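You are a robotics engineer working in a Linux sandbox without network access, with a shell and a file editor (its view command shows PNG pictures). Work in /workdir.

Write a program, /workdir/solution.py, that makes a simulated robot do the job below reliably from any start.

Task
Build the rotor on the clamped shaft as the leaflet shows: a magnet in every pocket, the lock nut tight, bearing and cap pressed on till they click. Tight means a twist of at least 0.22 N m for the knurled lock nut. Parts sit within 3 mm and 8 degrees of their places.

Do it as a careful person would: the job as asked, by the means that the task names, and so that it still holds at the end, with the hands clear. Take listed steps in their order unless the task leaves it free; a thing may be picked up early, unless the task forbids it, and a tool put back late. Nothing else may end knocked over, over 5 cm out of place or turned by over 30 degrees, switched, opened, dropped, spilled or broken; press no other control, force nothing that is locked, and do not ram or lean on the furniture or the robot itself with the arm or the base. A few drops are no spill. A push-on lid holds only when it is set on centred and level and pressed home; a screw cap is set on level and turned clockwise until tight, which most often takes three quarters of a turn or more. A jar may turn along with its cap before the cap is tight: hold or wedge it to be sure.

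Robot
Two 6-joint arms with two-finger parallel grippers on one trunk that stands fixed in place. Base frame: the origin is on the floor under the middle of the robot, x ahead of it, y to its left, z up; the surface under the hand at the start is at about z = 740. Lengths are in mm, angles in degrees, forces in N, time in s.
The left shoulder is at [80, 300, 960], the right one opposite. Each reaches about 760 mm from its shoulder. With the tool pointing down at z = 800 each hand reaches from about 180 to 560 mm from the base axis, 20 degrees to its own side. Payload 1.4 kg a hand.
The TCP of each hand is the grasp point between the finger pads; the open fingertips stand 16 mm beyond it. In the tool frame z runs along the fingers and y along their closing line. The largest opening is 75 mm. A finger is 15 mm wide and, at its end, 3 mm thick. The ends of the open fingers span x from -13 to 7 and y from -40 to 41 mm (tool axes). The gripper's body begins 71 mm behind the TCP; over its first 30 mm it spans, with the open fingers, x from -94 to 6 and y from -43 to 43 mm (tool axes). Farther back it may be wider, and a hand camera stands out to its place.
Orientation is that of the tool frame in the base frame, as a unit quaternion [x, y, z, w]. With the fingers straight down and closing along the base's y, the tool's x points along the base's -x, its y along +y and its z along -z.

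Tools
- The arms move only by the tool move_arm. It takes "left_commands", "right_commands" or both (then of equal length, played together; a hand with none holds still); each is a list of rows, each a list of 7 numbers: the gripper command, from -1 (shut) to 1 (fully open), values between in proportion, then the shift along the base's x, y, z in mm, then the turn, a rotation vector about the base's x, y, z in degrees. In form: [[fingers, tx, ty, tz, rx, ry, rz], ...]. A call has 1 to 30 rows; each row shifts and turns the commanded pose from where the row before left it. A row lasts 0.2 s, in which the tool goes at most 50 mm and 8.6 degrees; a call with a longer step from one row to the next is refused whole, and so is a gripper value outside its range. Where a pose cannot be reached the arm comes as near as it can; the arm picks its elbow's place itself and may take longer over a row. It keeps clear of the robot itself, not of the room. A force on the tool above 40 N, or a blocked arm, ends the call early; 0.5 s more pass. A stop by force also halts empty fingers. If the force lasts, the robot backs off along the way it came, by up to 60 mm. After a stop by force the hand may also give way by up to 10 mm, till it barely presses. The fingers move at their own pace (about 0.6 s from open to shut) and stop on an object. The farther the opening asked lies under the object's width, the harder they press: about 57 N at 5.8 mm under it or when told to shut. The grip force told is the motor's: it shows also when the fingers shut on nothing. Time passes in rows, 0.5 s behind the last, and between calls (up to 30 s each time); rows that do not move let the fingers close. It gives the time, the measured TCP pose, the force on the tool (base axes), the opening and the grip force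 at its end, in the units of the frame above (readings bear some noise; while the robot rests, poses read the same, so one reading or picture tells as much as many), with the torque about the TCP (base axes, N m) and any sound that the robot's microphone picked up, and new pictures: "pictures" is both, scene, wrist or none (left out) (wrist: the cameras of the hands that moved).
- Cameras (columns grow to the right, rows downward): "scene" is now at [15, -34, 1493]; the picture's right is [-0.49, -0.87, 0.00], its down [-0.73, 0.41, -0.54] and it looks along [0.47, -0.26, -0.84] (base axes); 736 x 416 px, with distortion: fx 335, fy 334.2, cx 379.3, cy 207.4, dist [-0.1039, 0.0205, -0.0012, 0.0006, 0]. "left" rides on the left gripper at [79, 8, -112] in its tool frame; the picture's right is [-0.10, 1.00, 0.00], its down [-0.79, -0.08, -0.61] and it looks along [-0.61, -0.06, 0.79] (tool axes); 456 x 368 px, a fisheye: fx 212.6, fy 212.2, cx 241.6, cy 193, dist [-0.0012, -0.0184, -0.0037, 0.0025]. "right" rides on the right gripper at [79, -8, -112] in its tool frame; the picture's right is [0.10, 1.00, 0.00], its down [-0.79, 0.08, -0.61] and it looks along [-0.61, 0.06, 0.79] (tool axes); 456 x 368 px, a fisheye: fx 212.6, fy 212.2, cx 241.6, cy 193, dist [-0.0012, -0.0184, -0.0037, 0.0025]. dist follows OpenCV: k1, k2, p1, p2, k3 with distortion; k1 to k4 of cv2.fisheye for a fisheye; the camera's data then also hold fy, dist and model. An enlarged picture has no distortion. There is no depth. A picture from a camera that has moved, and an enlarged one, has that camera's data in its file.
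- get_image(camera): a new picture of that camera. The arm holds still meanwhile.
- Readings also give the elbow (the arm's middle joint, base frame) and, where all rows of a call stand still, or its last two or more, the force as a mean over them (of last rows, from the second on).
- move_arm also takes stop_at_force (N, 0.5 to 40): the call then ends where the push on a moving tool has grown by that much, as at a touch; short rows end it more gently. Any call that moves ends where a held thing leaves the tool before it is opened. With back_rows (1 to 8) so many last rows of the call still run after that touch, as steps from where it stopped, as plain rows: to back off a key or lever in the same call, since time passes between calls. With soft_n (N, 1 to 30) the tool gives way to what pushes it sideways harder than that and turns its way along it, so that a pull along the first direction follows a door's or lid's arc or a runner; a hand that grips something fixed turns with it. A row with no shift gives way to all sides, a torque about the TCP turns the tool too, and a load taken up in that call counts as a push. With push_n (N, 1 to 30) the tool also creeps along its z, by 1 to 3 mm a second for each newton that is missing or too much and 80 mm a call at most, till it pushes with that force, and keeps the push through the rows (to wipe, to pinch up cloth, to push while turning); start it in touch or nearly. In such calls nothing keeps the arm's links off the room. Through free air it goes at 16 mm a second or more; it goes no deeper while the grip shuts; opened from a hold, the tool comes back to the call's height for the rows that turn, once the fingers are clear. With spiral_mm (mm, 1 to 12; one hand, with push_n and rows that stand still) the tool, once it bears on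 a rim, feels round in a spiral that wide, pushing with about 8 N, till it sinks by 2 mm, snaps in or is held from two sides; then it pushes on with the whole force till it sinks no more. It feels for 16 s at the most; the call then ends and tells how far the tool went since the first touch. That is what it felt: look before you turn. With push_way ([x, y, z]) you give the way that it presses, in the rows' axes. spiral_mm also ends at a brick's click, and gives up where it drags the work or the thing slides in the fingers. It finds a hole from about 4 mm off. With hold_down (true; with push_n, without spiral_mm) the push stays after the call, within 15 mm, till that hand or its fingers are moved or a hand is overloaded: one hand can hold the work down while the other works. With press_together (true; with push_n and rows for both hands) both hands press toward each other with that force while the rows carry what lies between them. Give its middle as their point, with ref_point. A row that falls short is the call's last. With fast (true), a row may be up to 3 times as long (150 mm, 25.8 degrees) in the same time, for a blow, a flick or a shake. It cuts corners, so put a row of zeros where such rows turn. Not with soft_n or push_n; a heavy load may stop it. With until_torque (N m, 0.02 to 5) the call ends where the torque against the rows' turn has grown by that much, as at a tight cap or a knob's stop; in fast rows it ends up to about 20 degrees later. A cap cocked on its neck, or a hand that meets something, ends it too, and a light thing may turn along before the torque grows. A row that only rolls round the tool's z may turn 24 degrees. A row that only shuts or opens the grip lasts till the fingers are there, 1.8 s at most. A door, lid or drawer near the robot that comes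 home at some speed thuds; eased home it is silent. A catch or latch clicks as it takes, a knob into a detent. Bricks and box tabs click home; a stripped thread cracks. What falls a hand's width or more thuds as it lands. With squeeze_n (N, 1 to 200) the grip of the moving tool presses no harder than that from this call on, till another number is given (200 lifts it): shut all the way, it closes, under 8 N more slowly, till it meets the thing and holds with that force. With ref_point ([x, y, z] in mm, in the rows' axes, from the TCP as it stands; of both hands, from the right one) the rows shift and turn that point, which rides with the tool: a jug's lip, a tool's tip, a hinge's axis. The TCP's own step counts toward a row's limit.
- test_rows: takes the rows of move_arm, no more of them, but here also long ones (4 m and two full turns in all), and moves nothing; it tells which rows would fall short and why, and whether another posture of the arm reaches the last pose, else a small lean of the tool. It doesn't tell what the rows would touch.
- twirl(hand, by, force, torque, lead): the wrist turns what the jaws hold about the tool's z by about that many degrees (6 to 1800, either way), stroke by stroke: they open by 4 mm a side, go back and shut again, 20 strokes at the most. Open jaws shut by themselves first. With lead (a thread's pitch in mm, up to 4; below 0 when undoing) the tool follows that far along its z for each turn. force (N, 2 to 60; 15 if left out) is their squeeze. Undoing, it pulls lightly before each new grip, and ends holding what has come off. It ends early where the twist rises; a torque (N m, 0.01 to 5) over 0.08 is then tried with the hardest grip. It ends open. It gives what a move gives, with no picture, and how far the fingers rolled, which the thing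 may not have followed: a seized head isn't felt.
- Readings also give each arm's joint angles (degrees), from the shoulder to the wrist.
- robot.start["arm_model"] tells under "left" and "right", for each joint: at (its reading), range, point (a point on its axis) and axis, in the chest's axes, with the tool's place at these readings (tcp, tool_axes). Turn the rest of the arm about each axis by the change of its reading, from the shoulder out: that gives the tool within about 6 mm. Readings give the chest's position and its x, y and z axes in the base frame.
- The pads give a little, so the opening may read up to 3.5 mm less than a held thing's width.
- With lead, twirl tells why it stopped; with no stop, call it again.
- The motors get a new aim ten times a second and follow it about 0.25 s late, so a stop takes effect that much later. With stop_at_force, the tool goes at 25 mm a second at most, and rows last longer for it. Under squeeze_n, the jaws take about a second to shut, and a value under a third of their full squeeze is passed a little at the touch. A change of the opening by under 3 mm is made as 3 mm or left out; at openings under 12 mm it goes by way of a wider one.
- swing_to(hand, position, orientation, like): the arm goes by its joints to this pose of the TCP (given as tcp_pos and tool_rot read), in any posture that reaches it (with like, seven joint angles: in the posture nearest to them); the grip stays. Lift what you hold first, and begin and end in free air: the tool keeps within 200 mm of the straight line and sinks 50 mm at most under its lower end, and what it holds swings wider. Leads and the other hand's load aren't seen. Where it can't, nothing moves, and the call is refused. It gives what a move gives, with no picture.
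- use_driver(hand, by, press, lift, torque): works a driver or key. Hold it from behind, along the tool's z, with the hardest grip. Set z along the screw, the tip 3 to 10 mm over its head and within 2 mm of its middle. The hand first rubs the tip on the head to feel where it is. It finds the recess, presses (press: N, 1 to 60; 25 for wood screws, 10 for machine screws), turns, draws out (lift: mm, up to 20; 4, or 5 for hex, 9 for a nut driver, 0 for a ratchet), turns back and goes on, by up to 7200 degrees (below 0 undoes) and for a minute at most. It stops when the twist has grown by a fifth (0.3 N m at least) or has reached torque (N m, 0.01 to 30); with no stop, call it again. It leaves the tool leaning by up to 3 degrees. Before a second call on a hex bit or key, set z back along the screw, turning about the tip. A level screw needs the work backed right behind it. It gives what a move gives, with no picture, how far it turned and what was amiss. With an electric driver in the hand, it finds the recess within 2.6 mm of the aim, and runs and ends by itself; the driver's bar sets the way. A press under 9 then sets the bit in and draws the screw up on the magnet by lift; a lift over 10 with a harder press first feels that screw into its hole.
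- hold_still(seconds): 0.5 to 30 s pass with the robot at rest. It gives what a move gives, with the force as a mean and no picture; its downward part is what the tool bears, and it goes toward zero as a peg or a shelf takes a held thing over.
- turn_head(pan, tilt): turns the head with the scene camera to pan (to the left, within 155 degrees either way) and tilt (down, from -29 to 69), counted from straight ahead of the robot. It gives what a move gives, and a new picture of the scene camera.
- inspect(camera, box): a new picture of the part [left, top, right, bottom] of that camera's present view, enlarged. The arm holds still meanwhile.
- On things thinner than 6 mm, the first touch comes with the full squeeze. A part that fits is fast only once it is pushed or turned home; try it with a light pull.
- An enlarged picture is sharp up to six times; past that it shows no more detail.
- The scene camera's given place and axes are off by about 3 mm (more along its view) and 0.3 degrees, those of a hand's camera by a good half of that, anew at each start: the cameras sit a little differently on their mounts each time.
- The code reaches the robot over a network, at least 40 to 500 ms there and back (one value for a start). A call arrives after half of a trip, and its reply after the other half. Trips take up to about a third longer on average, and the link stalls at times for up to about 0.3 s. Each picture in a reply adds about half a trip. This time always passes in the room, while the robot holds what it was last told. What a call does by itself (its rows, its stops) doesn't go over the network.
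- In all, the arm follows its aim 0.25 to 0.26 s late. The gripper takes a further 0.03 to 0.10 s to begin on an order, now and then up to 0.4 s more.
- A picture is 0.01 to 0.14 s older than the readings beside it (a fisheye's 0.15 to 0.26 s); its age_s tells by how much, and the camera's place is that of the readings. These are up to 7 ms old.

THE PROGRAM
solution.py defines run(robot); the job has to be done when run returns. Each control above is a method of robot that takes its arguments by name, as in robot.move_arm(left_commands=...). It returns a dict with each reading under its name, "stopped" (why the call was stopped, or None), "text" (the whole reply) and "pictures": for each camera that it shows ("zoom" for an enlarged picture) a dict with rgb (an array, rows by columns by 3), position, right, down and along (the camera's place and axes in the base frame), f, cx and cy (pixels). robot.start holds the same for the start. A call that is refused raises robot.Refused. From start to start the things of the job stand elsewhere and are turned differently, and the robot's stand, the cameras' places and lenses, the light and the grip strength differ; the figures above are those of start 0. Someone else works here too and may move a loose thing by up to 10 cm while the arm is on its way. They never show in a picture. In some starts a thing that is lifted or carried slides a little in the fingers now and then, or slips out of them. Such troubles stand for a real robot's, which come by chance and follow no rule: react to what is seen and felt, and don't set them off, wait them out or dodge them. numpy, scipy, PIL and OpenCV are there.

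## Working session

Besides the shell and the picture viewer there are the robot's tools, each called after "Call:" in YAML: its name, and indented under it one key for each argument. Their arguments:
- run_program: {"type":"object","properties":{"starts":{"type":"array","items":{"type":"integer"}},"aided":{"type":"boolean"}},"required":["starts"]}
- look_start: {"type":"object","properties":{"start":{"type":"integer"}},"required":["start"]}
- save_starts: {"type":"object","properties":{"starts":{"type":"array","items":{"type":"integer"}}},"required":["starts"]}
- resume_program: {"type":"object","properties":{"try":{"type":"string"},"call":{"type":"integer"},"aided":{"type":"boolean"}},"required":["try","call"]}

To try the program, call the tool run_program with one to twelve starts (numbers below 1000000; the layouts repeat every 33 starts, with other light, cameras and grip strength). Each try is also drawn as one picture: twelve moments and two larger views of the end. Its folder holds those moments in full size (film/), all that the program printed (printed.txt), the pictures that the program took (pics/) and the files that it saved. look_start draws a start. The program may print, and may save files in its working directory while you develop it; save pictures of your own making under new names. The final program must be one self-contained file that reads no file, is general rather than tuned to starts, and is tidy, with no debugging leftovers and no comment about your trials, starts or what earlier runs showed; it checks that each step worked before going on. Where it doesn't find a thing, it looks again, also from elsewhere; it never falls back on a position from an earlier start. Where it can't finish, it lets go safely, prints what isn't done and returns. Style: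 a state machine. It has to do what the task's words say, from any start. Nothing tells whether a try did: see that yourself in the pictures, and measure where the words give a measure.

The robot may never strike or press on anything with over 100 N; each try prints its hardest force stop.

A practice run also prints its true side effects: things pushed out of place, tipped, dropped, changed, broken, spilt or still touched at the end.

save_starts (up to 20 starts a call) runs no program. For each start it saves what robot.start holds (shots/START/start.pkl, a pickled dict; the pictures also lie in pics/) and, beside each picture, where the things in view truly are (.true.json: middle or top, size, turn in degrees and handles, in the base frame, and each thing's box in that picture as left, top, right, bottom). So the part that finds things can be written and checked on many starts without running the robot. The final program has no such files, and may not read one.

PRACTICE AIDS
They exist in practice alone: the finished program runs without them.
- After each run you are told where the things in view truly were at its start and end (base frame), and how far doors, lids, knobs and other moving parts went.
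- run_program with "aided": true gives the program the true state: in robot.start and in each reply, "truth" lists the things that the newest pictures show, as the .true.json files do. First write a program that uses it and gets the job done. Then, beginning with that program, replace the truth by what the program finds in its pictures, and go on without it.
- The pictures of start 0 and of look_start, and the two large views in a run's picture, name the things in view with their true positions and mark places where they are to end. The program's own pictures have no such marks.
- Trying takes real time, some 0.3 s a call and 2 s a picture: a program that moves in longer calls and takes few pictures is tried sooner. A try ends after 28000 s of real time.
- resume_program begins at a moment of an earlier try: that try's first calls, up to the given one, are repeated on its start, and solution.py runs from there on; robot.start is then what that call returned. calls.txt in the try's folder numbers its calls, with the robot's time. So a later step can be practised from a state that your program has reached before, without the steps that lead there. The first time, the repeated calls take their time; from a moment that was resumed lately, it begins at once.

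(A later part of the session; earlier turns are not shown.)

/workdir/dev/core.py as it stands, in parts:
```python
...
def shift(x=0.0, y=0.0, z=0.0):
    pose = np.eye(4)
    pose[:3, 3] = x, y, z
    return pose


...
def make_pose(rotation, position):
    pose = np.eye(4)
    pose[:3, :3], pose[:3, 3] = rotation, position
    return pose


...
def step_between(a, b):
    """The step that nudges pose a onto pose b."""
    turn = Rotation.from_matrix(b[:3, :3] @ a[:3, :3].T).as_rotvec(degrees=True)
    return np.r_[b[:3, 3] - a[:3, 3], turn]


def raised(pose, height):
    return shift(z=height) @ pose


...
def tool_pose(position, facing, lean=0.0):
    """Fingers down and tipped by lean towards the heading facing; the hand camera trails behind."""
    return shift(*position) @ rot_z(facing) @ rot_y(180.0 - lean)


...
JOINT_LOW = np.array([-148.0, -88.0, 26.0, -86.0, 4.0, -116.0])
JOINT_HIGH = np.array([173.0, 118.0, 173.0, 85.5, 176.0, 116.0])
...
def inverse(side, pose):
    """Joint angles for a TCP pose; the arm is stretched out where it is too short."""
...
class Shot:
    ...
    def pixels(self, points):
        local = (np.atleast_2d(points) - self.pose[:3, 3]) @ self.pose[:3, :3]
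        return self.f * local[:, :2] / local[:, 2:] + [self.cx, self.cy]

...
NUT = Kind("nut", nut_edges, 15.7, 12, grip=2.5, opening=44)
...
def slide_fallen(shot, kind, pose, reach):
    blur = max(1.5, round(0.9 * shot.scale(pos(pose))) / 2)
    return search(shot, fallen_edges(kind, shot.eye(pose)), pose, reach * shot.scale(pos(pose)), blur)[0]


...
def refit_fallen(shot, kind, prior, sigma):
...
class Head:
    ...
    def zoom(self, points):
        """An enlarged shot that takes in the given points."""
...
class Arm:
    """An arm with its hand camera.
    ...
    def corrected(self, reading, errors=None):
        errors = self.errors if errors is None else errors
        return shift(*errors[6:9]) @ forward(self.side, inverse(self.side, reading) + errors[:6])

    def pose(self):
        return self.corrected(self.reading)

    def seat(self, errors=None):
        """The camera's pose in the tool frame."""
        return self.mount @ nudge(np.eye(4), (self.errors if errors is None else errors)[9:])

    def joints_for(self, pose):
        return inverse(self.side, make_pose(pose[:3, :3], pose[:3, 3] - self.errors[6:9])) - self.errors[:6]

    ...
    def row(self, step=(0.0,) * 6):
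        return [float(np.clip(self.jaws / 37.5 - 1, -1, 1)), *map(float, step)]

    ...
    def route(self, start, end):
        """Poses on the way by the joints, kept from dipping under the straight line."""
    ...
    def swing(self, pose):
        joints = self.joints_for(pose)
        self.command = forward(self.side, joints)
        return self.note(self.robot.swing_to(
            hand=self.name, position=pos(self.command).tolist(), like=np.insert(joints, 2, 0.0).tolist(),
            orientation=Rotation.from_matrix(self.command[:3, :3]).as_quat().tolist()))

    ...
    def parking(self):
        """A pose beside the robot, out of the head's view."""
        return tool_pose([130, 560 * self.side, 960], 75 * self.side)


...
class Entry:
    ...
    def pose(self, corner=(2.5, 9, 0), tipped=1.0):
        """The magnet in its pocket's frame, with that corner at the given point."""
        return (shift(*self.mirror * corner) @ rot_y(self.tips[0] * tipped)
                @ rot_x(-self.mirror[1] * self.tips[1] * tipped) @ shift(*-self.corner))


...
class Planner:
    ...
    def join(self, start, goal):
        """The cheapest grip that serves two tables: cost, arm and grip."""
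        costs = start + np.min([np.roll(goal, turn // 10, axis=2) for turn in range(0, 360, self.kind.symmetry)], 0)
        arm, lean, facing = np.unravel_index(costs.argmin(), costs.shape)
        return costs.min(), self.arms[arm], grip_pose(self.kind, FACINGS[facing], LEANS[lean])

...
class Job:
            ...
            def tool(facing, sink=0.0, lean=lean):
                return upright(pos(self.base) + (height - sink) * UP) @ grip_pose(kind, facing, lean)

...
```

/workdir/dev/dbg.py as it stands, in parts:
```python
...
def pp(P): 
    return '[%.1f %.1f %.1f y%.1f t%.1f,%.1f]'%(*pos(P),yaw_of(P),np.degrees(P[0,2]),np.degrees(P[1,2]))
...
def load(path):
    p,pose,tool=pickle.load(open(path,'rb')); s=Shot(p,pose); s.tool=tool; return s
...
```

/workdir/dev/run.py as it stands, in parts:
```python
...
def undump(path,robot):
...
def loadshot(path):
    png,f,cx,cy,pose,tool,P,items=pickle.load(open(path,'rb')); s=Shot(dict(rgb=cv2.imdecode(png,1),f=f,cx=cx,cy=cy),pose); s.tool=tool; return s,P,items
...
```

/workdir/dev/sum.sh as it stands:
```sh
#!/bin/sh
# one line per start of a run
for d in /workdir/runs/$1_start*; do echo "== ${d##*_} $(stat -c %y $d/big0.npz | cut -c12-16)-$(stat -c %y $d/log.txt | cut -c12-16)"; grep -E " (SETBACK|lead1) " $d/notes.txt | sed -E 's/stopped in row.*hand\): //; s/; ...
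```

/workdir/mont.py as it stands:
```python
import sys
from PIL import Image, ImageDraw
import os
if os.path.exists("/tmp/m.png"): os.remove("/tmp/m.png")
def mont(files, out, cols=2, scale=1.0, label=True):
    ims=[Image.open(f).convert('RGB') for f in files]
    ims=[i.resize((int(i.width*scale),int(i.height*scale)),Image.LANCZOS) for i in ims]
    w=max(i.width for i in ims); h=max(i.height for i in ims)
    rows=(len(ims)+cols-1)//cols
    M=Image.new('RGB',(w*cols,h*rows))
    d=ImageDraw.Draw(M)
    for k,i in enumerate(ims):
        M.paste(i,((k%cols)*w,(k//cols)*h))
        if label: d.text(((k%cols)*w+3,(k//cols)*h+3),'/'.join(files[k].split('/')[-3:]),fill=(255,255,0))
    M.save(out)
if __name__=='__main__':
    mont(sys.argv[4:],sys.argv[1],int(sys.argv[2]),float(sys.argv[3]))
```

```bash
cd /workdir; dev/sum.sh 055 16; grep -E " (stock|plate|magnets|leads) " runs/055_start10/notes.txt | head -14 | cut -c1-120
```

```text
== start10 21:19-21:33
40 the right hand camera does not see the shaft's plate
84 the right hand camera does not see the shaft's plate
128 the right hand camera does not see the shaft's plate
172 the right hand camera does not see the shaft's plate
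216 the right hand camera does not see the shaft's plate
260 the right hand camera does not see the shaft's plate
304 the right hand camera does not see the shaft's plate
348 the right hand camera does not see the shaft's plate
392 the right hand camera does not see the shaft's plate
436 the right hand camera does not see the shaft's plate
== start14 21:19-21:46
== start3 21:19-21:52
61 the grip on the core missed
90 lead1 core 1.00 [632 -524 739 y52 t0,1]
625 the grip on the disc missed
649 lead1 disc 0.88 [527 -404 756 y-44 t0,0]
655 lead1 nut 0.00 None
662 lead1 nut 0.34 [501 -392 755 y-38 t46,-32]
668 lead1 nut 0.38 [425 -138 734 y60 t9,21]
674 lead1 nut 0.47 [408 -171 746 y0 t56,1]
680 lead1 nut 0.30 [530 -311 735 y-134 t-18,-9]
692 lead1 nut 0.31 [538 -145 737 y-29 t33,-21]
698 lead1 nut 0.00 None
704 lead1 nut 0.30 [488 -196 754 y79 t7,56]
715 the grip on the disc missed
738 lead1 disc 0.88 [528 -405 757 y0 t-0,1]
744 lead1 nut 0.00 None
751 lead1 nut 0.34 [502 -393 755 y-38 t47,-31]
== start4 21:19-21:52
885 the right arm fell short
902 the right arm fell short
919 the right arm fell short
939 the right arm fell short
15 plate 0.93
16 stock core 0.86 1.00 [581.8 213.1 740.3 y137.9 t-0.3,0.0]
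17 stock core 0.83 1.00 [452.2 117.0 739.9 y-4.7 t0.0,0.2]
18 stock disc 0.71 0.76 [650.0 258.6 757.1 y-0.0 t-0.5,-0.2]
19 stock disc 0.66 0.78 [718.9 193.2 757.1 y-0.0 t-0.5,-0.1]
20 stock bearing 0.71 0.88 [347.9 240.4 740.0 y-0.0 t-0.1,-0.1]
21 stock cap 0.87 1.00 [720.3 96.9 740.0 y0.0 t-0.1,0.1]
22 stock nut 0.56 0.80 [537.8 390.6 739.9 y-0.0 t0.3,0.4]
24 magnets 9 [239.0 397.1 740.0 y24.2 t-0.0,0.0]
59 plate 0.94
60 stock core 0.86 1.00 [581.8 213.1 740.3 y137.9 t-0.3,0.0]
61 stock core 0.83 1.00 [452.2 117.0 739.9 y-4.7 t0.0,0.2]
62 stock disc 0.71 0.80 [650.0 258.6 757.1 y-0.0 t-0.5,-0.2]
63 stock disc 0.66 0.76 [718.8 193.2 757.1 y-0.0 t-0.5,-0.2]
```

```bash
cd /workdir; python3 - <<'E'
import json,glob,numpy as np
for n in range(20):
    T={}
    for f in glob.glob('shots/%d/pics/*.true.json'%n):
        j=json.load(open(f)); j=j if isinstance(j,list) else j.get('things',j)
        for t in j: T[t['name'],tuple(np.round(t.get('centre',t.get('top'))))]=t
    far=[(k[0].split()[-1][:4],int(k[1][0]),int(k[1][1]),int(min(np.hypot(k[1][0]-80,k[1][1]-s) for s in(300,-300)))) for k in T]
    print(n,[f[:3] for f in far if f[0] in('shaf','plat')][:1],'far',max(far,key=lambda f:f[3]),'near',min(far,key=lambda f:f[3]))
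E
awk '$1>=58 && $1<=62' runs/055_start3/notes.txt | cut -c1-120;  awk '$1>=612 && $1<=626' runs/055_start3/notes.txt | cut -c1-120; grep -E " (SETBACK|plan (disc|nut)|leads|behind)" runs/055_start3/notes.txt | awk '$1>700' | cut -c1-140; grep -E " lead1 " runs/055_start3/notes.txt | awk '$4>0.5' | cut -c1-80
```

```text
0 [] far ('core', 614, -528, 580) near ('bloc', 341, 199, 279)
1 [] far ('bloc', 524, 44, 512) near ('core', 244, -306, 164)
2 [] far ('core', 627, -414, 558) near ('core', 263, -183, 217)
3 [] far ('core', 706, -489, 653) near ('core', 260, -381, 197)
4 [] far ('bloc', 648, 227, 572) near ('disc', 489, -268, 410)
5 [] far ('bloc', 511, 32, 507) near ('core', 313, -110, 300)
6 [] far ('core', 593, 0, 594) near ('bloc', 359, 220, 290)
7 [] far ('core', 592, -73, 560) near ('disc', 442, -207, 373)
8 [] far ('disc', 617, -266, 538) near ('bloc', 355, 189, 296)
9 [] far ('core', 620, -86, 580) near ('bloc', 412, 356, 336)
10 [] far ('disc', 721, 196, 649) near ('bloc', 200, 355, 132)
11 [] far ('core', 534, -630, 561) near ('bloc', 245, 64, 287)
12 [] far ('core', 604, -320, 524) near ('bloc', 420, 166, 365)
13 [] far ('core', 612, -311, 532) near ('bloc', 345, 177, 292)
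14 [] far ('core', 535, -18, 535) near ('bloc', 333, 241, 259)
15 [] far ('core', 670, -108, 620) near ('bloc', 358, 341, 281)
16 [] far ('core', 624, 75, 588) near ('bloc', 369, 326, 290)
17 [] far ('core', 607, 67, 576) near ('bloc', 351, 196, 290)
18 [] far ('core', 593, -26, 581) near ('bloc', 438, 247, 361)
19 [] far ('core', 646, -403, 575) near ('core', 324, -527, 333)
58 see core 0.01 [-18.8 19.0 0.0 y-101.4 t-10.6,-5.1]
61 grip 0.00 [-1.3 0.3 -1.1 y0.0 t0.0,0.0] [-0.6  0.2  0. ]
61 SETBACK the grip on the core missed
61 == recover 19
612 == check_pocket 5
614 core 0.91 [1.0 -0.1 -0.2 y1.4 t0.1,-0.1]
614 rim 0 1.00
614 == place_done 5
615 == choose 4
615 plan disc 0.00 right [-1.7 0.0 14.4 y180.0 t9.9,0.0] [530.7 -415.3 757.1 y0.0 t-0.5,0.1] None False
615 == approach 4
618 see disc 0.91 [-5.5 -1.5 1.1 y0.0 t0.6,0.0]
618 == pick 4
622 see disc 0.87 [-0.8 -0.9 -0.2 y-0.0 t0.0,0.2]
625 grip 0.00 [1.6 -2.8 1.8 y0.0 t0.0,0.0] [ 0.  -0.2  0.5]
625 SETBACK the grip on the disc missed
625 == recover 4
704 plan disc 0.00 right [-1.3 1.1 14.4 y140.0 t7.6,-6.4] [527.5 -404.7 756.3 y-44.8 t0.0,0.0] None False
715 SETBACK the grip on the disc missed
732 leads [('disc', [534.0, -403.0, 759.0]), ('disc', [558.0, -422.0, 748.0]), ('nut', [450.0, -138.0, 746.0]), ('nut', [510.0, -393.0, 748.
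776 behind
776 behind
794 plan disc 0.00 right [-0.9 1.5 14.4 y120.0 t5.0,-8.6] [528.0 -405.6 757.2 y0.0 t-0.0,0.0] None False
836 SETBACK no nut is to be seen and reached
851 leads []
851 SETBACK no nut is to be seen and reached
863 leads []
863 SETBACK no nut is to be seen and reached
875 leads []
875 SETBACK no nut is to be seen and reached
887 leads []
887 SETBACK no nut is to be seen and reached
899 leads []
899 SETBACK no nut is to be seen and reached
911 leads []
911 SETBACK no nut is to be seen and reached
923 leads []
923 SETBACK no nut is to be seen and reached
935 leads []
935 SETBACK no nut is to be seen and reached
947 leads [('nut', [449.0, -140.0, 746.0]), ('nut', [233.0, -781.0, 748.0]), ('nut', [412.0, -137.0, 748.0]), ('nut', [412.0, -182.0, 748.0]
985 behind
985 behind
991 plan nut 3.18 right [1.7 -0.3 19.9 y-10.0 t-9.8,1.7] [540.7 -149.3 736.4 y-152.3 t0.0,0.0] None False
1227 SETBACK the grip on the cap missed
1242 leads [('cap', [617.0, -285.0, 748.0]), ('cap', [492.0, -208.0, 748.0]), ('cap', [445.0, -212.0, 748.0]), ('cap', [472.0, -206.0, 748.0
90 lead1 core 1.00 [632.3 -524.3 739.9 y52.3 t0.1,1.2]
649 lead1 disc 0.88 [527.5 -404.8 756.3 y-44.8 t0.1,0.9]
738 lead1 disc 0.88 [528.0 -405.6 757.2 y0.0 t-0.0,1.0]
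757 lead1 nut 0.56 [417.4 -140.1 737.9 y0.3 t37.7,2.6]
972 lead1 nut 0.53 [418.8 -169.0 752.1 y1.6 t-56.7,-0.5]
991 lead1 nut 0.85 [540.7 -149.4 736.4 y-152.3 t0.2,1.1]
1249 lead1 cap 1.00 [615.0 -286.6 738.6 y-150.3 t0.4,0.7]
```

```bash
cd /workdir; awk '$1>=617 && $1<=626' runs/055_start3/log.txt | cut -c1-150; grep -E " (see|grip) " runs/055_start3/notes.txt | awk '($1>700 && $1<810) || ($1>1210 && $1<1262)' | cut -c1-110; awk '$1>=802 && $1<=806' runs/055_start3/log.txt | cut -c1-150; cd runs/055_start3/sh; python3 /workdir/mont.py /tmp/a.png 4 0.55 0622_see.jpg $(ls *_see.jpg | awk -F_ '$1>708 && $1<716 || $1>799 && $1<806 || $1>1222 && $1<1228')
```

```text
617 t1119 move_ r n17 g0.81 [88.3, -277.7, -126.2, -8.2, 9.8, 29.9]  p[524.6, -416.4, 830.6] F[0.0, -0.4, 0.2] T[0.02, 0.02, 0.0] w68.0 
619 t1121 move_ r n2 g0.81 [-5.4, -1.6, 0.9, -0.0, 0.6, -0.0]  p[518.0, -416.4, 825.3] F[0.0, 0.0, -0.5] T[-0.01, 0.01, 0.01] w68.0 
620 t1122 move_ r n3 g0.81 [1.2, -1.7, -17.9, 0.3, -0.3, 0.3]  p[519.8, -418.0, 812.9] F[-0.7, 0.5, -0.1] T[0.01, 0.03, 0.0] w68.0 
621 t1123 move_ r n4 g0.81 [-0.3, -0.5, -17.3, 0.3, 0.5, 0.0]  p[517.9, -418.3, 793.9] F[-1.1, 0.7, -0.2] T[-0.01, 0.0, 0.0] w68.0 
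623 t1125 move_ r n3 g0.81 [0.7, -1.2, -7.9, -0.2, -0.2, -0.2]  p[519.6, -419.0, 784.6] F[-0.2, 0.5, 0.2] T[-0.01, 0.01, -0.01] w68.0 
624 t1126 move_ r n2 g0.81 [-0.3, -0.5, -4.8, -0.2, 0.0, -0.0]  p[520.0, -419.5, 782.3] F[0.5, 0.1, 0.5] T[0.02, -0.01, -0.02] w68.0 
625 t1127 move_ r n1 g-1.00 [0.0, 0.0, 0.0, 0.0, 0.0, 0.0]  p[520.8, -422.5, 782.1] F[0.0, -0.2, 0.5] T[0.0, 0.04, -0.04] w0.0 
626 t1128 move_ r n1 g-1.00 [0.2, -0.1, 9.5, -0.5, -0.4, -0.2]  p[518.3, -421.1, 783.6] F[1.6, 0.3, -1.1] T[-0.01, -0.02, -0.06] w0.0 
708 see disc 0.80 [-1.9 -0.8 1.3 y0.0 t-0.1,0.3]
712 see disc 0.83 [-1.1 0.5 -1.0 y-0.0 t-0.1,-0.0]
715 grip 0.00 [0.7 -0.7 1.6 y0.0 t0.0,0.0] [ 0.3 -0.4  0.4]
715 SETBACK the grip on the disc missed
798 see disc 0.96 [-1.8 0.3 1.0 y-0.0 t0.2,0.2]
802 see disc 0.83 [-0.4 1.2 -0.3 y-0.0 t-0.1,0.0]
805 grip 56.80 [-0.9 -0.5 -1.3 y0.0 t0.0,0.0] [-1.4  0.4  0.2]
1220 see cap 1.00 [1.4 -1.0 -0.7 y0.0 t-0.3,0.1]
1224 see cap 1.00 [-1.7 -0.4 0.1 y0.0 t-0.2,0.2]
1227 grip 0.00 [4.5 -0.7 7.9 y0.0 t0.0,0.0] [0.3 0.4 0.8]
1227 SETBACK the grip on the cap missed
1252 see cap 1.00 [-3.4 0.1 1.1 y0.0 t0.1,-0.3]
1256 see cap 1.00 [0.1 -1.9 -0.4 y-0.0 t0.1,-0.2]
1259 grip 14.60 [-0.9 -0.2 -1.6 y0.0 t0.0,0.0] [-1.   0.2 -0.5]
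803 t1517 move_ r n3 g0.81 [-0.4, 0.9, -10.0, -0.0, -0.1, 0.1]  p[518.4, -403.2, 785.5] F[0.4, -0.6, -1.2] T[0.02, 0.02, -0.01] w68.0 
804 t1518 move_ r n2 g0.81 [-0.1, 0.4, -5.8, 0.1, 0.0, 0.1]  p[517.2, -403.7, 779.5] F[-3.3, 1.4, 0.2] T[0.01, 0.03, -0.02] w68.0 
805 t1519 move_ r n1 g-1.00 [0.0, 0.0, 0.0, 0.0, 0.0, 0.0]  p[517.5, -403.3, 778.4] F[-1.4, 0.4, 0.2] T[0.01, 0.01, 0.0] w56.8 
806 t1521 move_ r n5 g-1.00 [3.1, -0.5, 37.5, -0.3, -0.8, 0.1]  p[515.8, -403.0, 804.9] F[-0.5, 0.6, -1.8] T[-0.01, -0.03, -0.01] w56.8 
```

View /tmp/a.png

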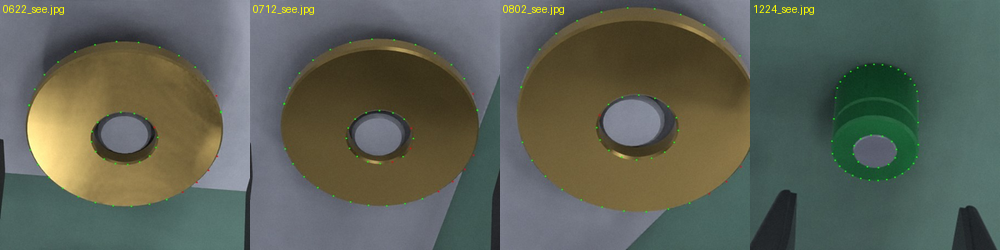

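```bash
cd /workdir; grep -E " (stock|still) nut" runs/055_start3/notes.txt | head -5 | cut -c1-100; grep -E "out of reach" runs/055_start4/log.txt | cut -c1-95,205-300 | head -3;  awk '$1>=876 && $1<=960' runs/055_start4/notes.txt | grep -E "plan|SETB|grip" | cut -c1-130; cd runs/055_start3/sh; python3 /workdir/mont.py /tmp/a.png 3 0.6 0776_behind.jpg 0985_behind.jpg ../pics/$(ls ../pics | grep png | sed -n 26p); sed -n '/^def plate_outline/,/^def /p;/^def nut_edges/,/^def /p' /workdir/src/p3*
```

```text
22 stock nut 0.38 0.74 [543.9 -148.3 740.1 y-0.1 t1.7,3.1]
82 still nut 0.74 [0.6 0.3 -0.8 y-0.0 t-0.0,-1.5]
643 still nut 0.40 [-5.1 -7.3 -0.7 y-0.0 t1.9,2.0]
851 still nut 0.66 [0.4 6.1 0.3 y0.0 t3.7,-1.4]
863 still nut 0.54 [0.2 6.4 0.1 y0.0 t1.7,-0.8]
885 t1772 move_ r n2 g-0.25 [-6.8, -2.2, 2.0, 0.3, 0.3, 0.0]  p[204.5, -136.3, 799.1] F[-0.6, -ow 1: the arm would meet the robot's body; short by 8.0 mm and 0.0 degrees)"}
902 t1820 move_ r n25 g-0.25 [83.4, 427.7, -152.0, 18.8, -0.1, -2.8]  p[204.5, -150.8, 814.5] Frow 24 (row 24: the arm would meet the robot's body; short by 4.0 mm and 0.0 degrees)"}
919 t1867 move_ r n24 g-0.25 [83.4, 427.7, -152.0, 18.9, -0.1, -2.5]  p[202.8, -149.5, 817.4] F 23 (row 23: the arm would meet the robot's body; short by 7.0 mm and 0.0 degrees)"}
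881 plan cap 2.54 right [0.6 1.6 21.4 y-110.0 t-3.4,-9.3] [205.9 -165.6 740.0 y-0.0 t0.1,0.1] None False
885 SETBACK the right arm fell short
901 plan cap 7.10 right [0.3 -1.7 21.4 y100.0 t-1.7,9.8] [199.3 -167.8 742.0 y0.0 t0.3,-0.2] None False
902 SETBACK the right arm fell short
918 plan cap 7.10 right [0.3 -1.7 21.4 y100.0 t-1.7,9.8] [199.3 -167.8 742.0 y0.0 t0.3,-0.2] None False
919 SETBACK the right arm fell short
935 plan cap 7.10 right [0.3 -1.7 21.4 y100.0 t-1.7,9.8] [199.3 -167.8 742.0 y0.0 t0.3,-0.2] None False
939 SETBACK the right arm fell short
955 plan cap 8.68 left [6.6 2.4 20.3 y20.0 t-38.1,-13.9] [198.5 -167.3 741.3 y-0.0 t0.2,0.3] None True
def plate_outline(eye):
    return np.vstack([rectangle(49.5, 59.5, 9, GREEN, 1, 8.0), collar_edges(eye)])


def plate_edges(eye):
def nut_edges(eye):
    edges = outline(15.6, 0, 12, eye, BRIGHT, 1)
    edges[edges[:, 2] == 12, 9:] = ANY, 0
    return np.vstack([edges, ring(6.55, 12, BRIGHT, 1, 16)])


def bearing_edges(eye):
```

View /tmp/a.png

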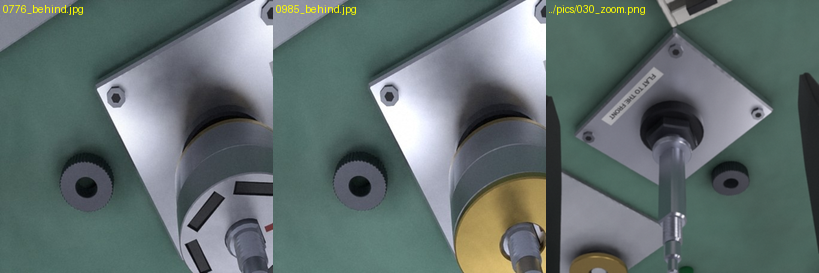

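```bash
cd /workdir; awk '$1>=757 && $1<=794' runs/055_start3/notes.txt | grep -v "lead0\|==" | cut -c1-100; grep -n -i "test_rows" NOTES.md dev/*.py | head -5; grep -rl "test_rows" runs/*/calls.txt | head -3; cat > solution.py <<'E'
import sys; sys.path.insert(0,'/workdir/dev')
from run import *
def run(robot):
    A=Arm(robot,-1); L=Arm(robot,1); A.swing(A.parking()); L.swing(L.parking())
    def test(a,P):
        ps=a.route(a.pose(),raised(P,140))+[raised(P,70),P]; rows=[];last=a.command
        for p in ps: rows.append(a.row(step_between(last,p))); last=p
        return robot.test_rows(**{a.name+'_commands':rows})
    print(test(A,tool_pose([270,-267,775],130,20))); print(test(A,tool_pose([400,-267,775],0,20)))
    for nm,a,f,l,y,z in [('A',A,100,10,-150,800),('C',A,130,20,-267,775),('C2',A,130,0,-267,775),('D',A,0,0,-150,775),('E',A,180,0,-150,775),('F',L,30,0,355,775),('G',L,120,0,355,775),('H',L,-60,0,355,775),('I',L,30,-20,355,775),('J',L,90,0,0,775),('K',L,90,0,480,775)]:
        print(nm,''.join('b' if 'body' in t else 'x' if 'short by' in t else '.' for t in [test(a,tool_pose([x,y,z],f,l))['text'] for x in range(170,310,10)]),end=' ')
E
```

```text
757 lead1 nut 0.56 [417.4 -140.1 737.9 y0.3 t37.7,2.6]
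763 lead1 nut 0.49 [409.3 -171.0 747.0 y-1.0 t56.7,-0.1]
770 lead1 nut 0.33 [529.7 -309.4 738.1 y-119.8 t-22.6,-16.9]
776 behind
776 behind
782 lead1 nut 0.35 [528.0 -152.6 745.7 y-160.7 t55.0,16.0]
788 lead1 nut 0.00 None
794 lead1 nut 0.41 [488.3 -196.6 754.1 y79.7 t8.4,56.5]
794 plan disc 0.00 right [-0.9 1.5 14.4 y120.0 t5.0,-8.6] [528.0 -405.6 757.2 y0.0 t-0.0,0.0] None F
dev/run.py:10:            if n not in('inspect','get_image','test_rows'):
```

Call:
run_program:
  starts: [0]

```text
start 0: the program ran to its end; ended at 16 s after 158 calls; force stops 0; side effects: none; picture: runs/056_start0/film.png
truly, at the start (base frame, mm): balance disc middle [652.0, -313.0, 759.0], turned -107.0 degrees; rotor core middle [558.0, 27.0, 753.0], turned -82.0 degrees; magnet block middle [341.0, 199.0, 759.0], turned -82.0 degrees; magnet block middle [348.0, 153.0, 759.0], turned -82.0 degrees; magnet block middle [354.0, 108.0, 759.0], turned -82.0 degrees; magnet block middle [361.0, 62.0, 759.0], turned -82.0 degrees; magnet block middle [395.0, 207.0, 759.0], turned -82.0 degrees; magnet block middle [402.0, 161.0, 759.0], turned -82.0 degrees; balance disc middle [625.0, -404.0, 759.0], turned -107.0 degrees; rotor core middle [614.0, -528.0, 758.0], turned -132.0 degrees; magnet block middle [409.0, 116.0, 759.0], turned -82.0 degrees; magnet block middle [415.0, 70.0, 759.0], turned -82.0 degrees; magnet block middle [450.0, 215.0, 759.0], turned -82.0 degrees; magnet block middle [456.0, 169.0, 759.0], turned -82.0 degrees; magnet block middle [463.0, 124.0, 759.0], turned -82.0 degrees; magnet block middle [470.0, 78.0, 759.0], turned -82.0 degrees
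truly, at the end (base frame, mm): balance disc middle [652.0, -313.0, 759.0], turned -107.0 degrees; rotor core middle [558.0, 27.0, 753.0], turned -82.0 degrees; magnet block middle [341.0, 199.0, 759.0], turned -82.0 degrees; magnet block middle [348.0, 153.0, 759.0], turned -82.0 degrees; magnet block middle [354.0, 108.0, 759.0], turned -82.0 degrees; magnet block middle [361.0, 62.0, 759.0], turned -82.0 degrees; magnet block middle [395.0, 207.0, 759.0], turned -82.0 degrees; magnet block middle [402.0, 161.0, 759.0], turned -82.0 degrees; balance disc middle [625.0, -404.0, 759.0], turned -107.0 degrees; rotor core middle [614.0, -528.0, 758.0], turned -132.0 degrees; magnet block middle [409.0, 116.0, 759.0], turned -82.0 degrees; magnet block middle [415.0, 70.0, 759.0], turned -82.0 degrees; magnet block middle [450.0, 215.0, 759.0], turned -82.0 degrees; magnet block middle [456.0, 169.0, 759.0], turned -82.0 degrees; magnet block middle [463.0, 124.0, 759.0], turned -82.0 degrees; magnet block middle [470.0, 78.0, 759.0], turned -82.0 degrees
{'stopped': None, 'text': 'right hand would fall short: row 19, 20, 21 (row 19: joint 6 at its end (1 is at the shoulder); short by 22.0 mm and 12.0 degrees; no clear posture reaches the last pose from here; it does with the tool turned by [-11.0, -10.0, 0.0] degrees about the base axes)', 'right hand would fall short': 'row 19, 20, 21 (row 19: joint 6 at its end (1 is at the shoulder); short by 22.0 mm and 12.0 degrees; no clear posture reaches the last pose from here; it does with the tool turned by [-11.0, -10.0, 0.0] degrees about the base axes)', 'pictures': {}}
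{'stopped': None, 'text': 'every row is in reach', 'every row is in reach': '', 'pictures': {}}
A bbbbbbb....... C bbxxxxxxxxxxxx C2 bbbbbbbbbbb... D b............. E bbxxxxxxxxxxxx F bbbbb......... G bbbbbbbbbb.... H bbbbbb........ I bbb........... J xxxxxxxxxxxxxx K ..............
```

```bash
cd /workdir/runs/055_start10/pics; ls | grep png | sed -n 24,28p | tr '\n' ' '; python3 /workdir/mont.py /tmp/a.png 3 0.55 $(ls | grep png | sed -n 26,27p) ../../055_start3/sh/0782_lead1.jpg; grep -c . ../log.txt; awk '$1>=25 && $1<=41' ../log.txt | cut -c1-20,50-130 | tail -5
```

```text
025_zoom.png 027_zoom.png 029_zoom.png 032_zoom.png 034_zoom.png 165
35 t73 move_ l n6 g1, -9.5, 34.5]  p[436.6, 288.9, 921.4] F[0.2, -0.7, -0.5] T[-0.03, 0.03, -0.02] w7
37 t78 move_ l n14 g4.7, 6.0, 1.2]  p[129.0, 568.6, 961.3] F[0.3, -2.2, 0.2] T[0.04, 0.02, 0.0] w75.0
38 t85 move_ r n30 g.3, -17.8, 106.9]  p[498.7, -29.0, 928.0] F[-1.5, -1.6, 0.3] T[0.02, 0.04, 0.0] w
39 t87 move_ r n8 g19, -3.9, 26.7]  p[356.2, 178.8, 912.6] F[-3.0, -5.5, -1.7] T[0.01, -0.03, 0.01] w
41 t89 move_ r n1 g11, -0.2]  p[358.4, 181.0, 913.9] F[-1.4, -2.0, 0.2] T[0.01, -0.03, 0.01] w75.0 
```

View /tmp/a.png

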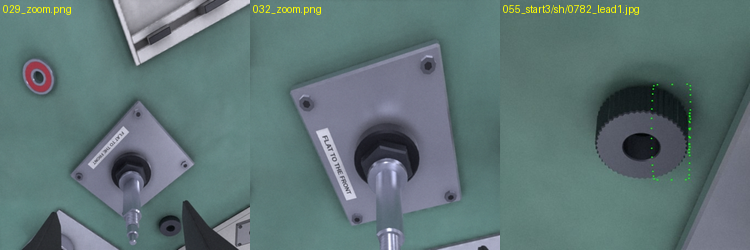

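```bash
cd /workdir; cat > /tmp/t.py <<'E'
import sys,glob; sys.path.insert(0,'/workdir/dev')
from run import *
d='runs/055_start3'; V=[loadshot(d+'/sh/0782_lead%d.pk'%k)[0] for k in (0,1)]
job,_=undump(d+'/st/776.pkl',None); print([l[1][0].round() for l in job.leads]); g=job.leads[0][1][0]
for s in V:
    sc,P=slide_fallen(s,NUT,shift(*g)@shift(z=-6),16); print('%.2f'%sc,pp(P),refit_fallen(s,NUT,P,[3,3,3,3,3,3]).share)
ims=[cv2.resize(s.rgb,(250,250)) for s in V]
for n in (22,23): 
    import json
    ims.append(cv2.resize(cv2.imread(sorted(glob.glob('runs/055_start10/pics/*zoom.png'))[n-2])[...,::-1],(330,250)))
cv2.imwrite('/tmp/a.png',np.hstack(ims)[...,::-1])
E
python3 /tmp/t.py
```

```text
[array([ 549., -150.,  748.]), array([ 467., -166.,  748.]), array([ 474., -193.,  748.])]
0.04 [535.9 -159.0 742.0 y0.0 t0.0,0.0] 0.1
0.64 [544.3 -150.5 742.0 y0.0 t0.0,0.0] 1.0
```

View /tmp/a.png

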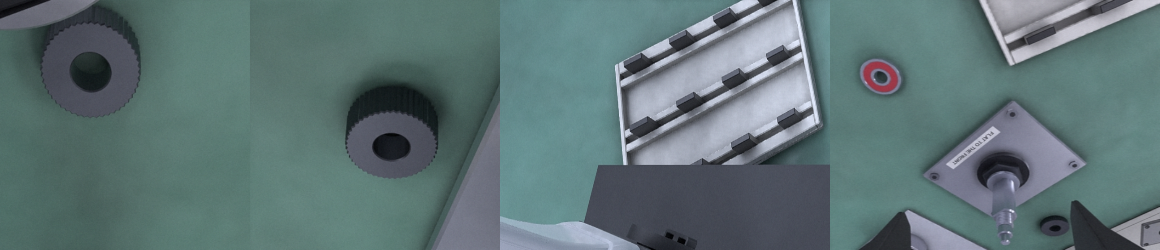

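```bash
cd /workdir; cat > /tmp/t.py <<'E'
import sys,glob; sys.path.insert(0,'/workdir/dev')
from run import *
np.set_printoptions(linewidth=200,suppress=True)
d='runs/055_start3'; V=[loadshot(d+'/sh/0782_lead%d.pk'%k)[0] for k in (0,1)]
job,_=undump(d+'/st/776.pkl',None)
for a in job.arms:
    print(a.name,a.errors.round(1),len(a.sightings),[np.linalg.norm(step_between(p,a.corrected(r)@a.seat()@rel)[:3]).round(1).item() for r,rel,p in a.sightings])
for s in V:
    a=min(job.arms,key=lambda a:np.abs(s.tool@a.seat()-s.pose).sum()); print(a.name,pp(s.tool),a.joints_for(s.tool).round(0),pp(slide_fallen(s,NUT,shift(549,-150,742),40)[1]),s.pixels([549,-150,748]).round(),s.width)
print([inverse(a.side,r).round(0).tolist() for r,_,_ in a.sightings])
E
python3 /tmp/t.py;  awk '$1>=776 && $1<=782' runs/055_start3/log.txt | cut -c1-160
```

```text
left [-0.2  1.3 -0.8 -0.3  0.8  3.8  3.7  2.4  1.8  0.7  1.1 -2.2 -0.1  0.  -0. ] 6 [1.1, 0.9, 0.8, 2.0, 1.5, 1.7]
right [-0.1 -0.   1.6  2.5 -0.   4.7 23.6 -5.5 -0.8  0.4  0.7 -0.  -0.   0.   0. ] 6 [1.7, 1.3, 0.4, 0.8, 0.7, 0.6]
right [532.4 -140.2 852.0 y157.3 t8.7,-3.7] [19. 53. 55. 62. 96. 37.] [523.8 -150.5 742.0 y0.0 t0.0,0.0] [[220. 246.]] 456
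right [551.5 -188.6 841.6 y-83.2 t-3.4,23.7] [ 11.  53.  57.  65.  65. -91.] [544.2 -150.7 742.0 y0.0 t0.0,0.0] [[233. 241.]] 456
[[23.0, 31.0, 75.0, 69.0, 90.0, 0.0], [31.0, 27.0, 82.0, 62.0, 104.0, 62.0], [26.0, 32.0, 72.0, 72.0, 91.0, 33.0], [25.0, 9.0, 111.0, 28.0, 91.0, -2.0], [24.0, 32.0, 72.0, 72.0, 90.0, -38.0], [18.0, 29.0, 78.0, 65.0, 76.0, -78.0]]
776 t1451 move_ r n1 g-1.00 [-2.4, 2.1, 12.4, -0.5, 0.6, -0.4]  p[492.6, -160.8, 952.7] F[-4.9, -2.0, -2.8] T[0.01, -0.01, 0.03] w0.0 
777 t1455 move_ r n18 g-1.00 [31.8, 27.9, -91.6, 3.6, 0.2, -80.9]  p[522.9, -131.3, 858.8] F[4.3, 1.3, -0.6] T[-0.01, 0.0, -0.01] w0.0 
779 t1457 move_ r n5 g-1.00 [-4.6, 2.5, 88.0, 0.2, 0.8, 0.2]  p[559.8, -117.3, 956.9] F[-3.8, -1.4, -1.7] T[0.18, -0.43, 0.02] w0.0 
780 t1463 move_ r n26 g-1.00 [31.5, -49.8, -95.1, 1.9, -15.8, 119.5]  p[549.2, -179.4, 850.0] F[1.2, 0.1, -0.2] T[0.01, 0.0, 0.01] w0.0 
782 t1465 move_ r n6 g-1.00 [-4.7, 2.2, 97.7, 0.6, -3.5, -0.0]  p[545.7, -178.4, 946.9] F[1.6, 0.1, 0.5] T[0.0, 0.0, 0.0] w0.0 
```

```bash
cd /workdir; ls runs/055_start3 | tr '\n' ' '; sed -n '/^class Rec/,/^def /p' dev/dbg.py | head -30; grep -E "^ *77[6-9]" runs/055_start3/calls.txt | cut -c1-200
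```

```text
big0.npz big1.npz big10.npz big11.npz big12.npz big13.npz big14.npz big15.npz big16.npz big17.npz big18.npz big19.npz big2.npz big20.npz big21.npz big22.npz big23.npz big24.npz big25.npz big26.npz big27.npz big28.npz big29.npz big3.npz big30.npz big31.npz big32.npz big33.npz big34.npz big35.npz big36.npz big37.npz big38.npz big39.npz big4.npz big40.npz big41.npz big42.npz big43.npz big44.npz big45.npz big46.npz big5.npz big6.npz big7.npz big8.npz big9.npz calls.txt film film.png log.pkl log.txt notes.txt pics printed.txt sh solution.py st class Rec:
    """logs calls; call numbers match calls.txt"""
    def __init__(s,robot): s._r=robot; s.start=robot.start; s.Refused=robot.Refused; s.log=[]
    def __getattr__(s,n):
        f=getattr(s._r,n)
        def g(**kw):
            r=f(**kw); s.log.append((n,kw,{k:v for k,v in r.items() if k not in('pictures',)})); return r
        return g
    def save(s): pickle.dump(s.log,open('log.pkl','wb'))
def extra(r): return {k:v for k,v in r.items() if "joints allow" not in k and not k.startswith(("left_","right_",'chest','head','text','pictures','truth')) and k!='t' and v is not None}
776 1450.8 s move_arm
777 1455.3 s move_arm
778 1455.4 s inspect
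779 1457.1 s move_arm
```

```bash
cd /workdir; cat > /tmp/t.py <<'E'
import sys,glob; sys.path.insert(0,'/workdir/dev')
from run import *
np.set_printoptions(linewidth=200,suppress=True)
L=pickle.load(open('runs/055_start3/log.pkl','rb'))
for k in (775,776,778,779): r=L[k][2]; print(k+1,r['right_joint angles'],r['right_tcp_pos'],r['right_elbow'])
print(np.array(L[778][1]['right_commands']).round(1)[:,1:]); print(np.array(L[776][1]['right_commands']).round(0)[:,1:4].cumsum(0)[::3].tolist())
job,_=undump('runs/055_start3/st/776.pkl',None); print(pp(job.plate))
E
python3 /tmp/t.py; awk '$1>=764 && $1<=776' runs/055_start3/log.txt | cut -c1-160
```

```text
776 [19.5, 39.5, 0.0, 56.7, 72.4, 84.2, -43.1] [492.6, -160.8, 952.7] [237.0, -237.0, 1164.0]
777 [19.1, 52.6, 0.0, 55.0, 61.5, 96.3, 36.6] [522.9, -131.3, 858.8] [277.2, -224.8, 1120.0]
779 [19.2, 58.9, 0.0, 21.7, 78.3, 96.2, 36.8] [559.8, -117.3, 956.9] [292.1, -218.9, 1096.2]
780 [10.5, 52.5, 0.0, 57.6, 64.7, 65.3, -91.1] [549.2, -179.4, 850.0] [286.1, -258.1, 1120.9]
[[-1.3  1.6 12.6  0.1  0.4  0.1]
 [-1.3  1.6 12.6  0.1  0.4  0.1]
 [-0.6 -0.2 21.   0.  -0.  -0. ]
 [-0.7 -0.2 20.9 -0.   0.   0. ]
 [-0.8 -0.3 20.8  0.  -0.   0. ]]
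[[0.0, 2.0, 6.0], [3.0, 6.0, 5.0], [10.0, 13.0, 2.0], [20.0, 22.0, -1.0], [29.0, 27.0, -3.0], [32.0, 27.0, -69.0]]
[463.6 -132.5 740.3 y-179.9 t-0.1,0.1]
764 t1428 move_ r n30 g-1.00 [108.8, -96.4, -66.8, -1.3, 5.0, -158.8]  p[508.5, -275.1, 886.8] F[1.1, 0.3, 1.0] T[-0.02, 0.03, 0.04] w0.0 
765 t1429 move_ r n2 g-1.00 [0.5, 0.0, -22.2, 0.0, 0.0, -0.0]  p[507.2, -275.1, 863.2] F[0.3, 0.6, 0.2] T[0.0, 0.01, 0.0] w0.0 
767 t1431 move_ r n5 g-1.00 [-4.3, 3.6, 88.7, 0.4, 0.2, 0.2]  p[505.6, -274.8, 949.1] F[3.2, 0.2, 0.6] T[-0.03, 0.01, -0.04] w0.0 
768 t1435 move_ r n21 g-1.00 [-12.1, -24.9, -88.7, -5.1, -3.9, 99.6]  p[492.1, -298.3, 863.7] F[0.2, 0.4, -1.1] T[0.03, 0.02, 0.01] w0.0 
770 t1437 move_ r n5 g-1.00 [-2.9, 1.7, 88.9, -0.4, 0.0, -0.4]  p[488.9, -296.5, 945.5] F[-1.2, -0.7, -1.3] T[0.01, -0.07, 0.01] w0.0 
771 t1444 move_ r n15 g-1.00 [-0.3, 188.5, -10.0, 4.4, 1.7, -60.8]  p[488.2, -107.9, 940.2] F[-0.2, -1.1, -0.6] T[-0.01, 0.01, 0.01] w0.0 
773 t1445 move_ r n1 g-1.00 [-1.9, 1.8, 16.8, 0.6, 0.5, -0.1]  p[496.6, -103.9, 961.5] F[4.2, 1.6, 1.6] T[0.07, -0.05, 0.01] w0.0 
774 t1450 move_ r n21 g-1.00 [7.6, -56.6, -16.3, -3.6, -5.4, 120.1]  p[493.4, -162.5, 936.2] F[2.0, 0.3, 0.1] T[-0.01, 0.02, -0.01] w0.0 
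776 t1451 move_ r n1 g-1.00 [-2.4, 2.1, 12.4, -0.5, 0.6, -0.4]  p[492.6, -160.8, 952.7] F[-4.9, -2.0, -2.8] T[0.01, -0.01, 0.03] w0.0 
```

```bash
cd /workdir; cat > /tmp/t.py <<'E'
import sys,glob; sys.path.insert(0,'/workdir/dev')
from run import *
np.set_printoptions(linewidth=200,suppress=True)
L=pickle.load(open('runs/055_start3/log.pkl','rb'))
print([k for k in L[778][2] if not k.startswith(('left','right_','chest','head'))], L[778][2]['right_tool_rot'],L[776][2]['right_tool_rot'],JOINT_LOW,JOINT_HIGH)
r=L[776][2]; P=make_pose(Rotation.from_quat(r['right_tool_rot']).as_matrix(),r['right_tcp_pos']); print(inverse(-1,shift(-4.6,2.5,88)@P).round(1))
# other big deviations between summed commands and readings
for run in ('055_start3','055_start4','055_start14','054_start8'):
    L=pickle.load(open('runs/%s/log.pkl'%run,'rb')); last={}; out=[]
    for k,(n,kw,r) in enumerate(L):
        for s in('left','right'):
            if s+'_commands' in kw and n=='move_arm':
                d=np.array(kw[s+'_commands'])[:,1:4].sum(0); e=np.array(r[s+'_tcp_pos'])-last.get(s,0)-d
                if s in last and np.linalg.norm(e)>24 and np.linalg.norm(d)>60: out.append((k+1,e.round().astype(int).tolist(),int(r[s+'_joint angles'][3])))
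            if s+'_tcp_pos' in r: last[s]=np.array(r[s+'_tcp_pos'])
    print(run,out[:8],len(out))
E
python3 /tmp/t.py
```

```text
['stopped', 'text', 't', "right joints allow a turn about the tool's z of"] [0.16, 0.969, 0.039, 0.186] [0.157, 0.982, -0.004, 0.109] [-148.  -88.   26.  -86.    4. -116.] [173.  118.  173.   85.5 176.  116. ]
[19.5 57.2 26.1 85.9 96.4 37.1]
055_start3 [(779, [42, 12, 10], 21), (780, [-42, -12, -12], 57), (1210, [-48, -18, -61], 80)] 3
055_start4 [(874, [-42, -39, -77], 60)] 1
055_start14 [(857, [-30, -23, -68], 53)] 1
054_start8 [(1005, [-68, -43, -92], 53)] 1
```

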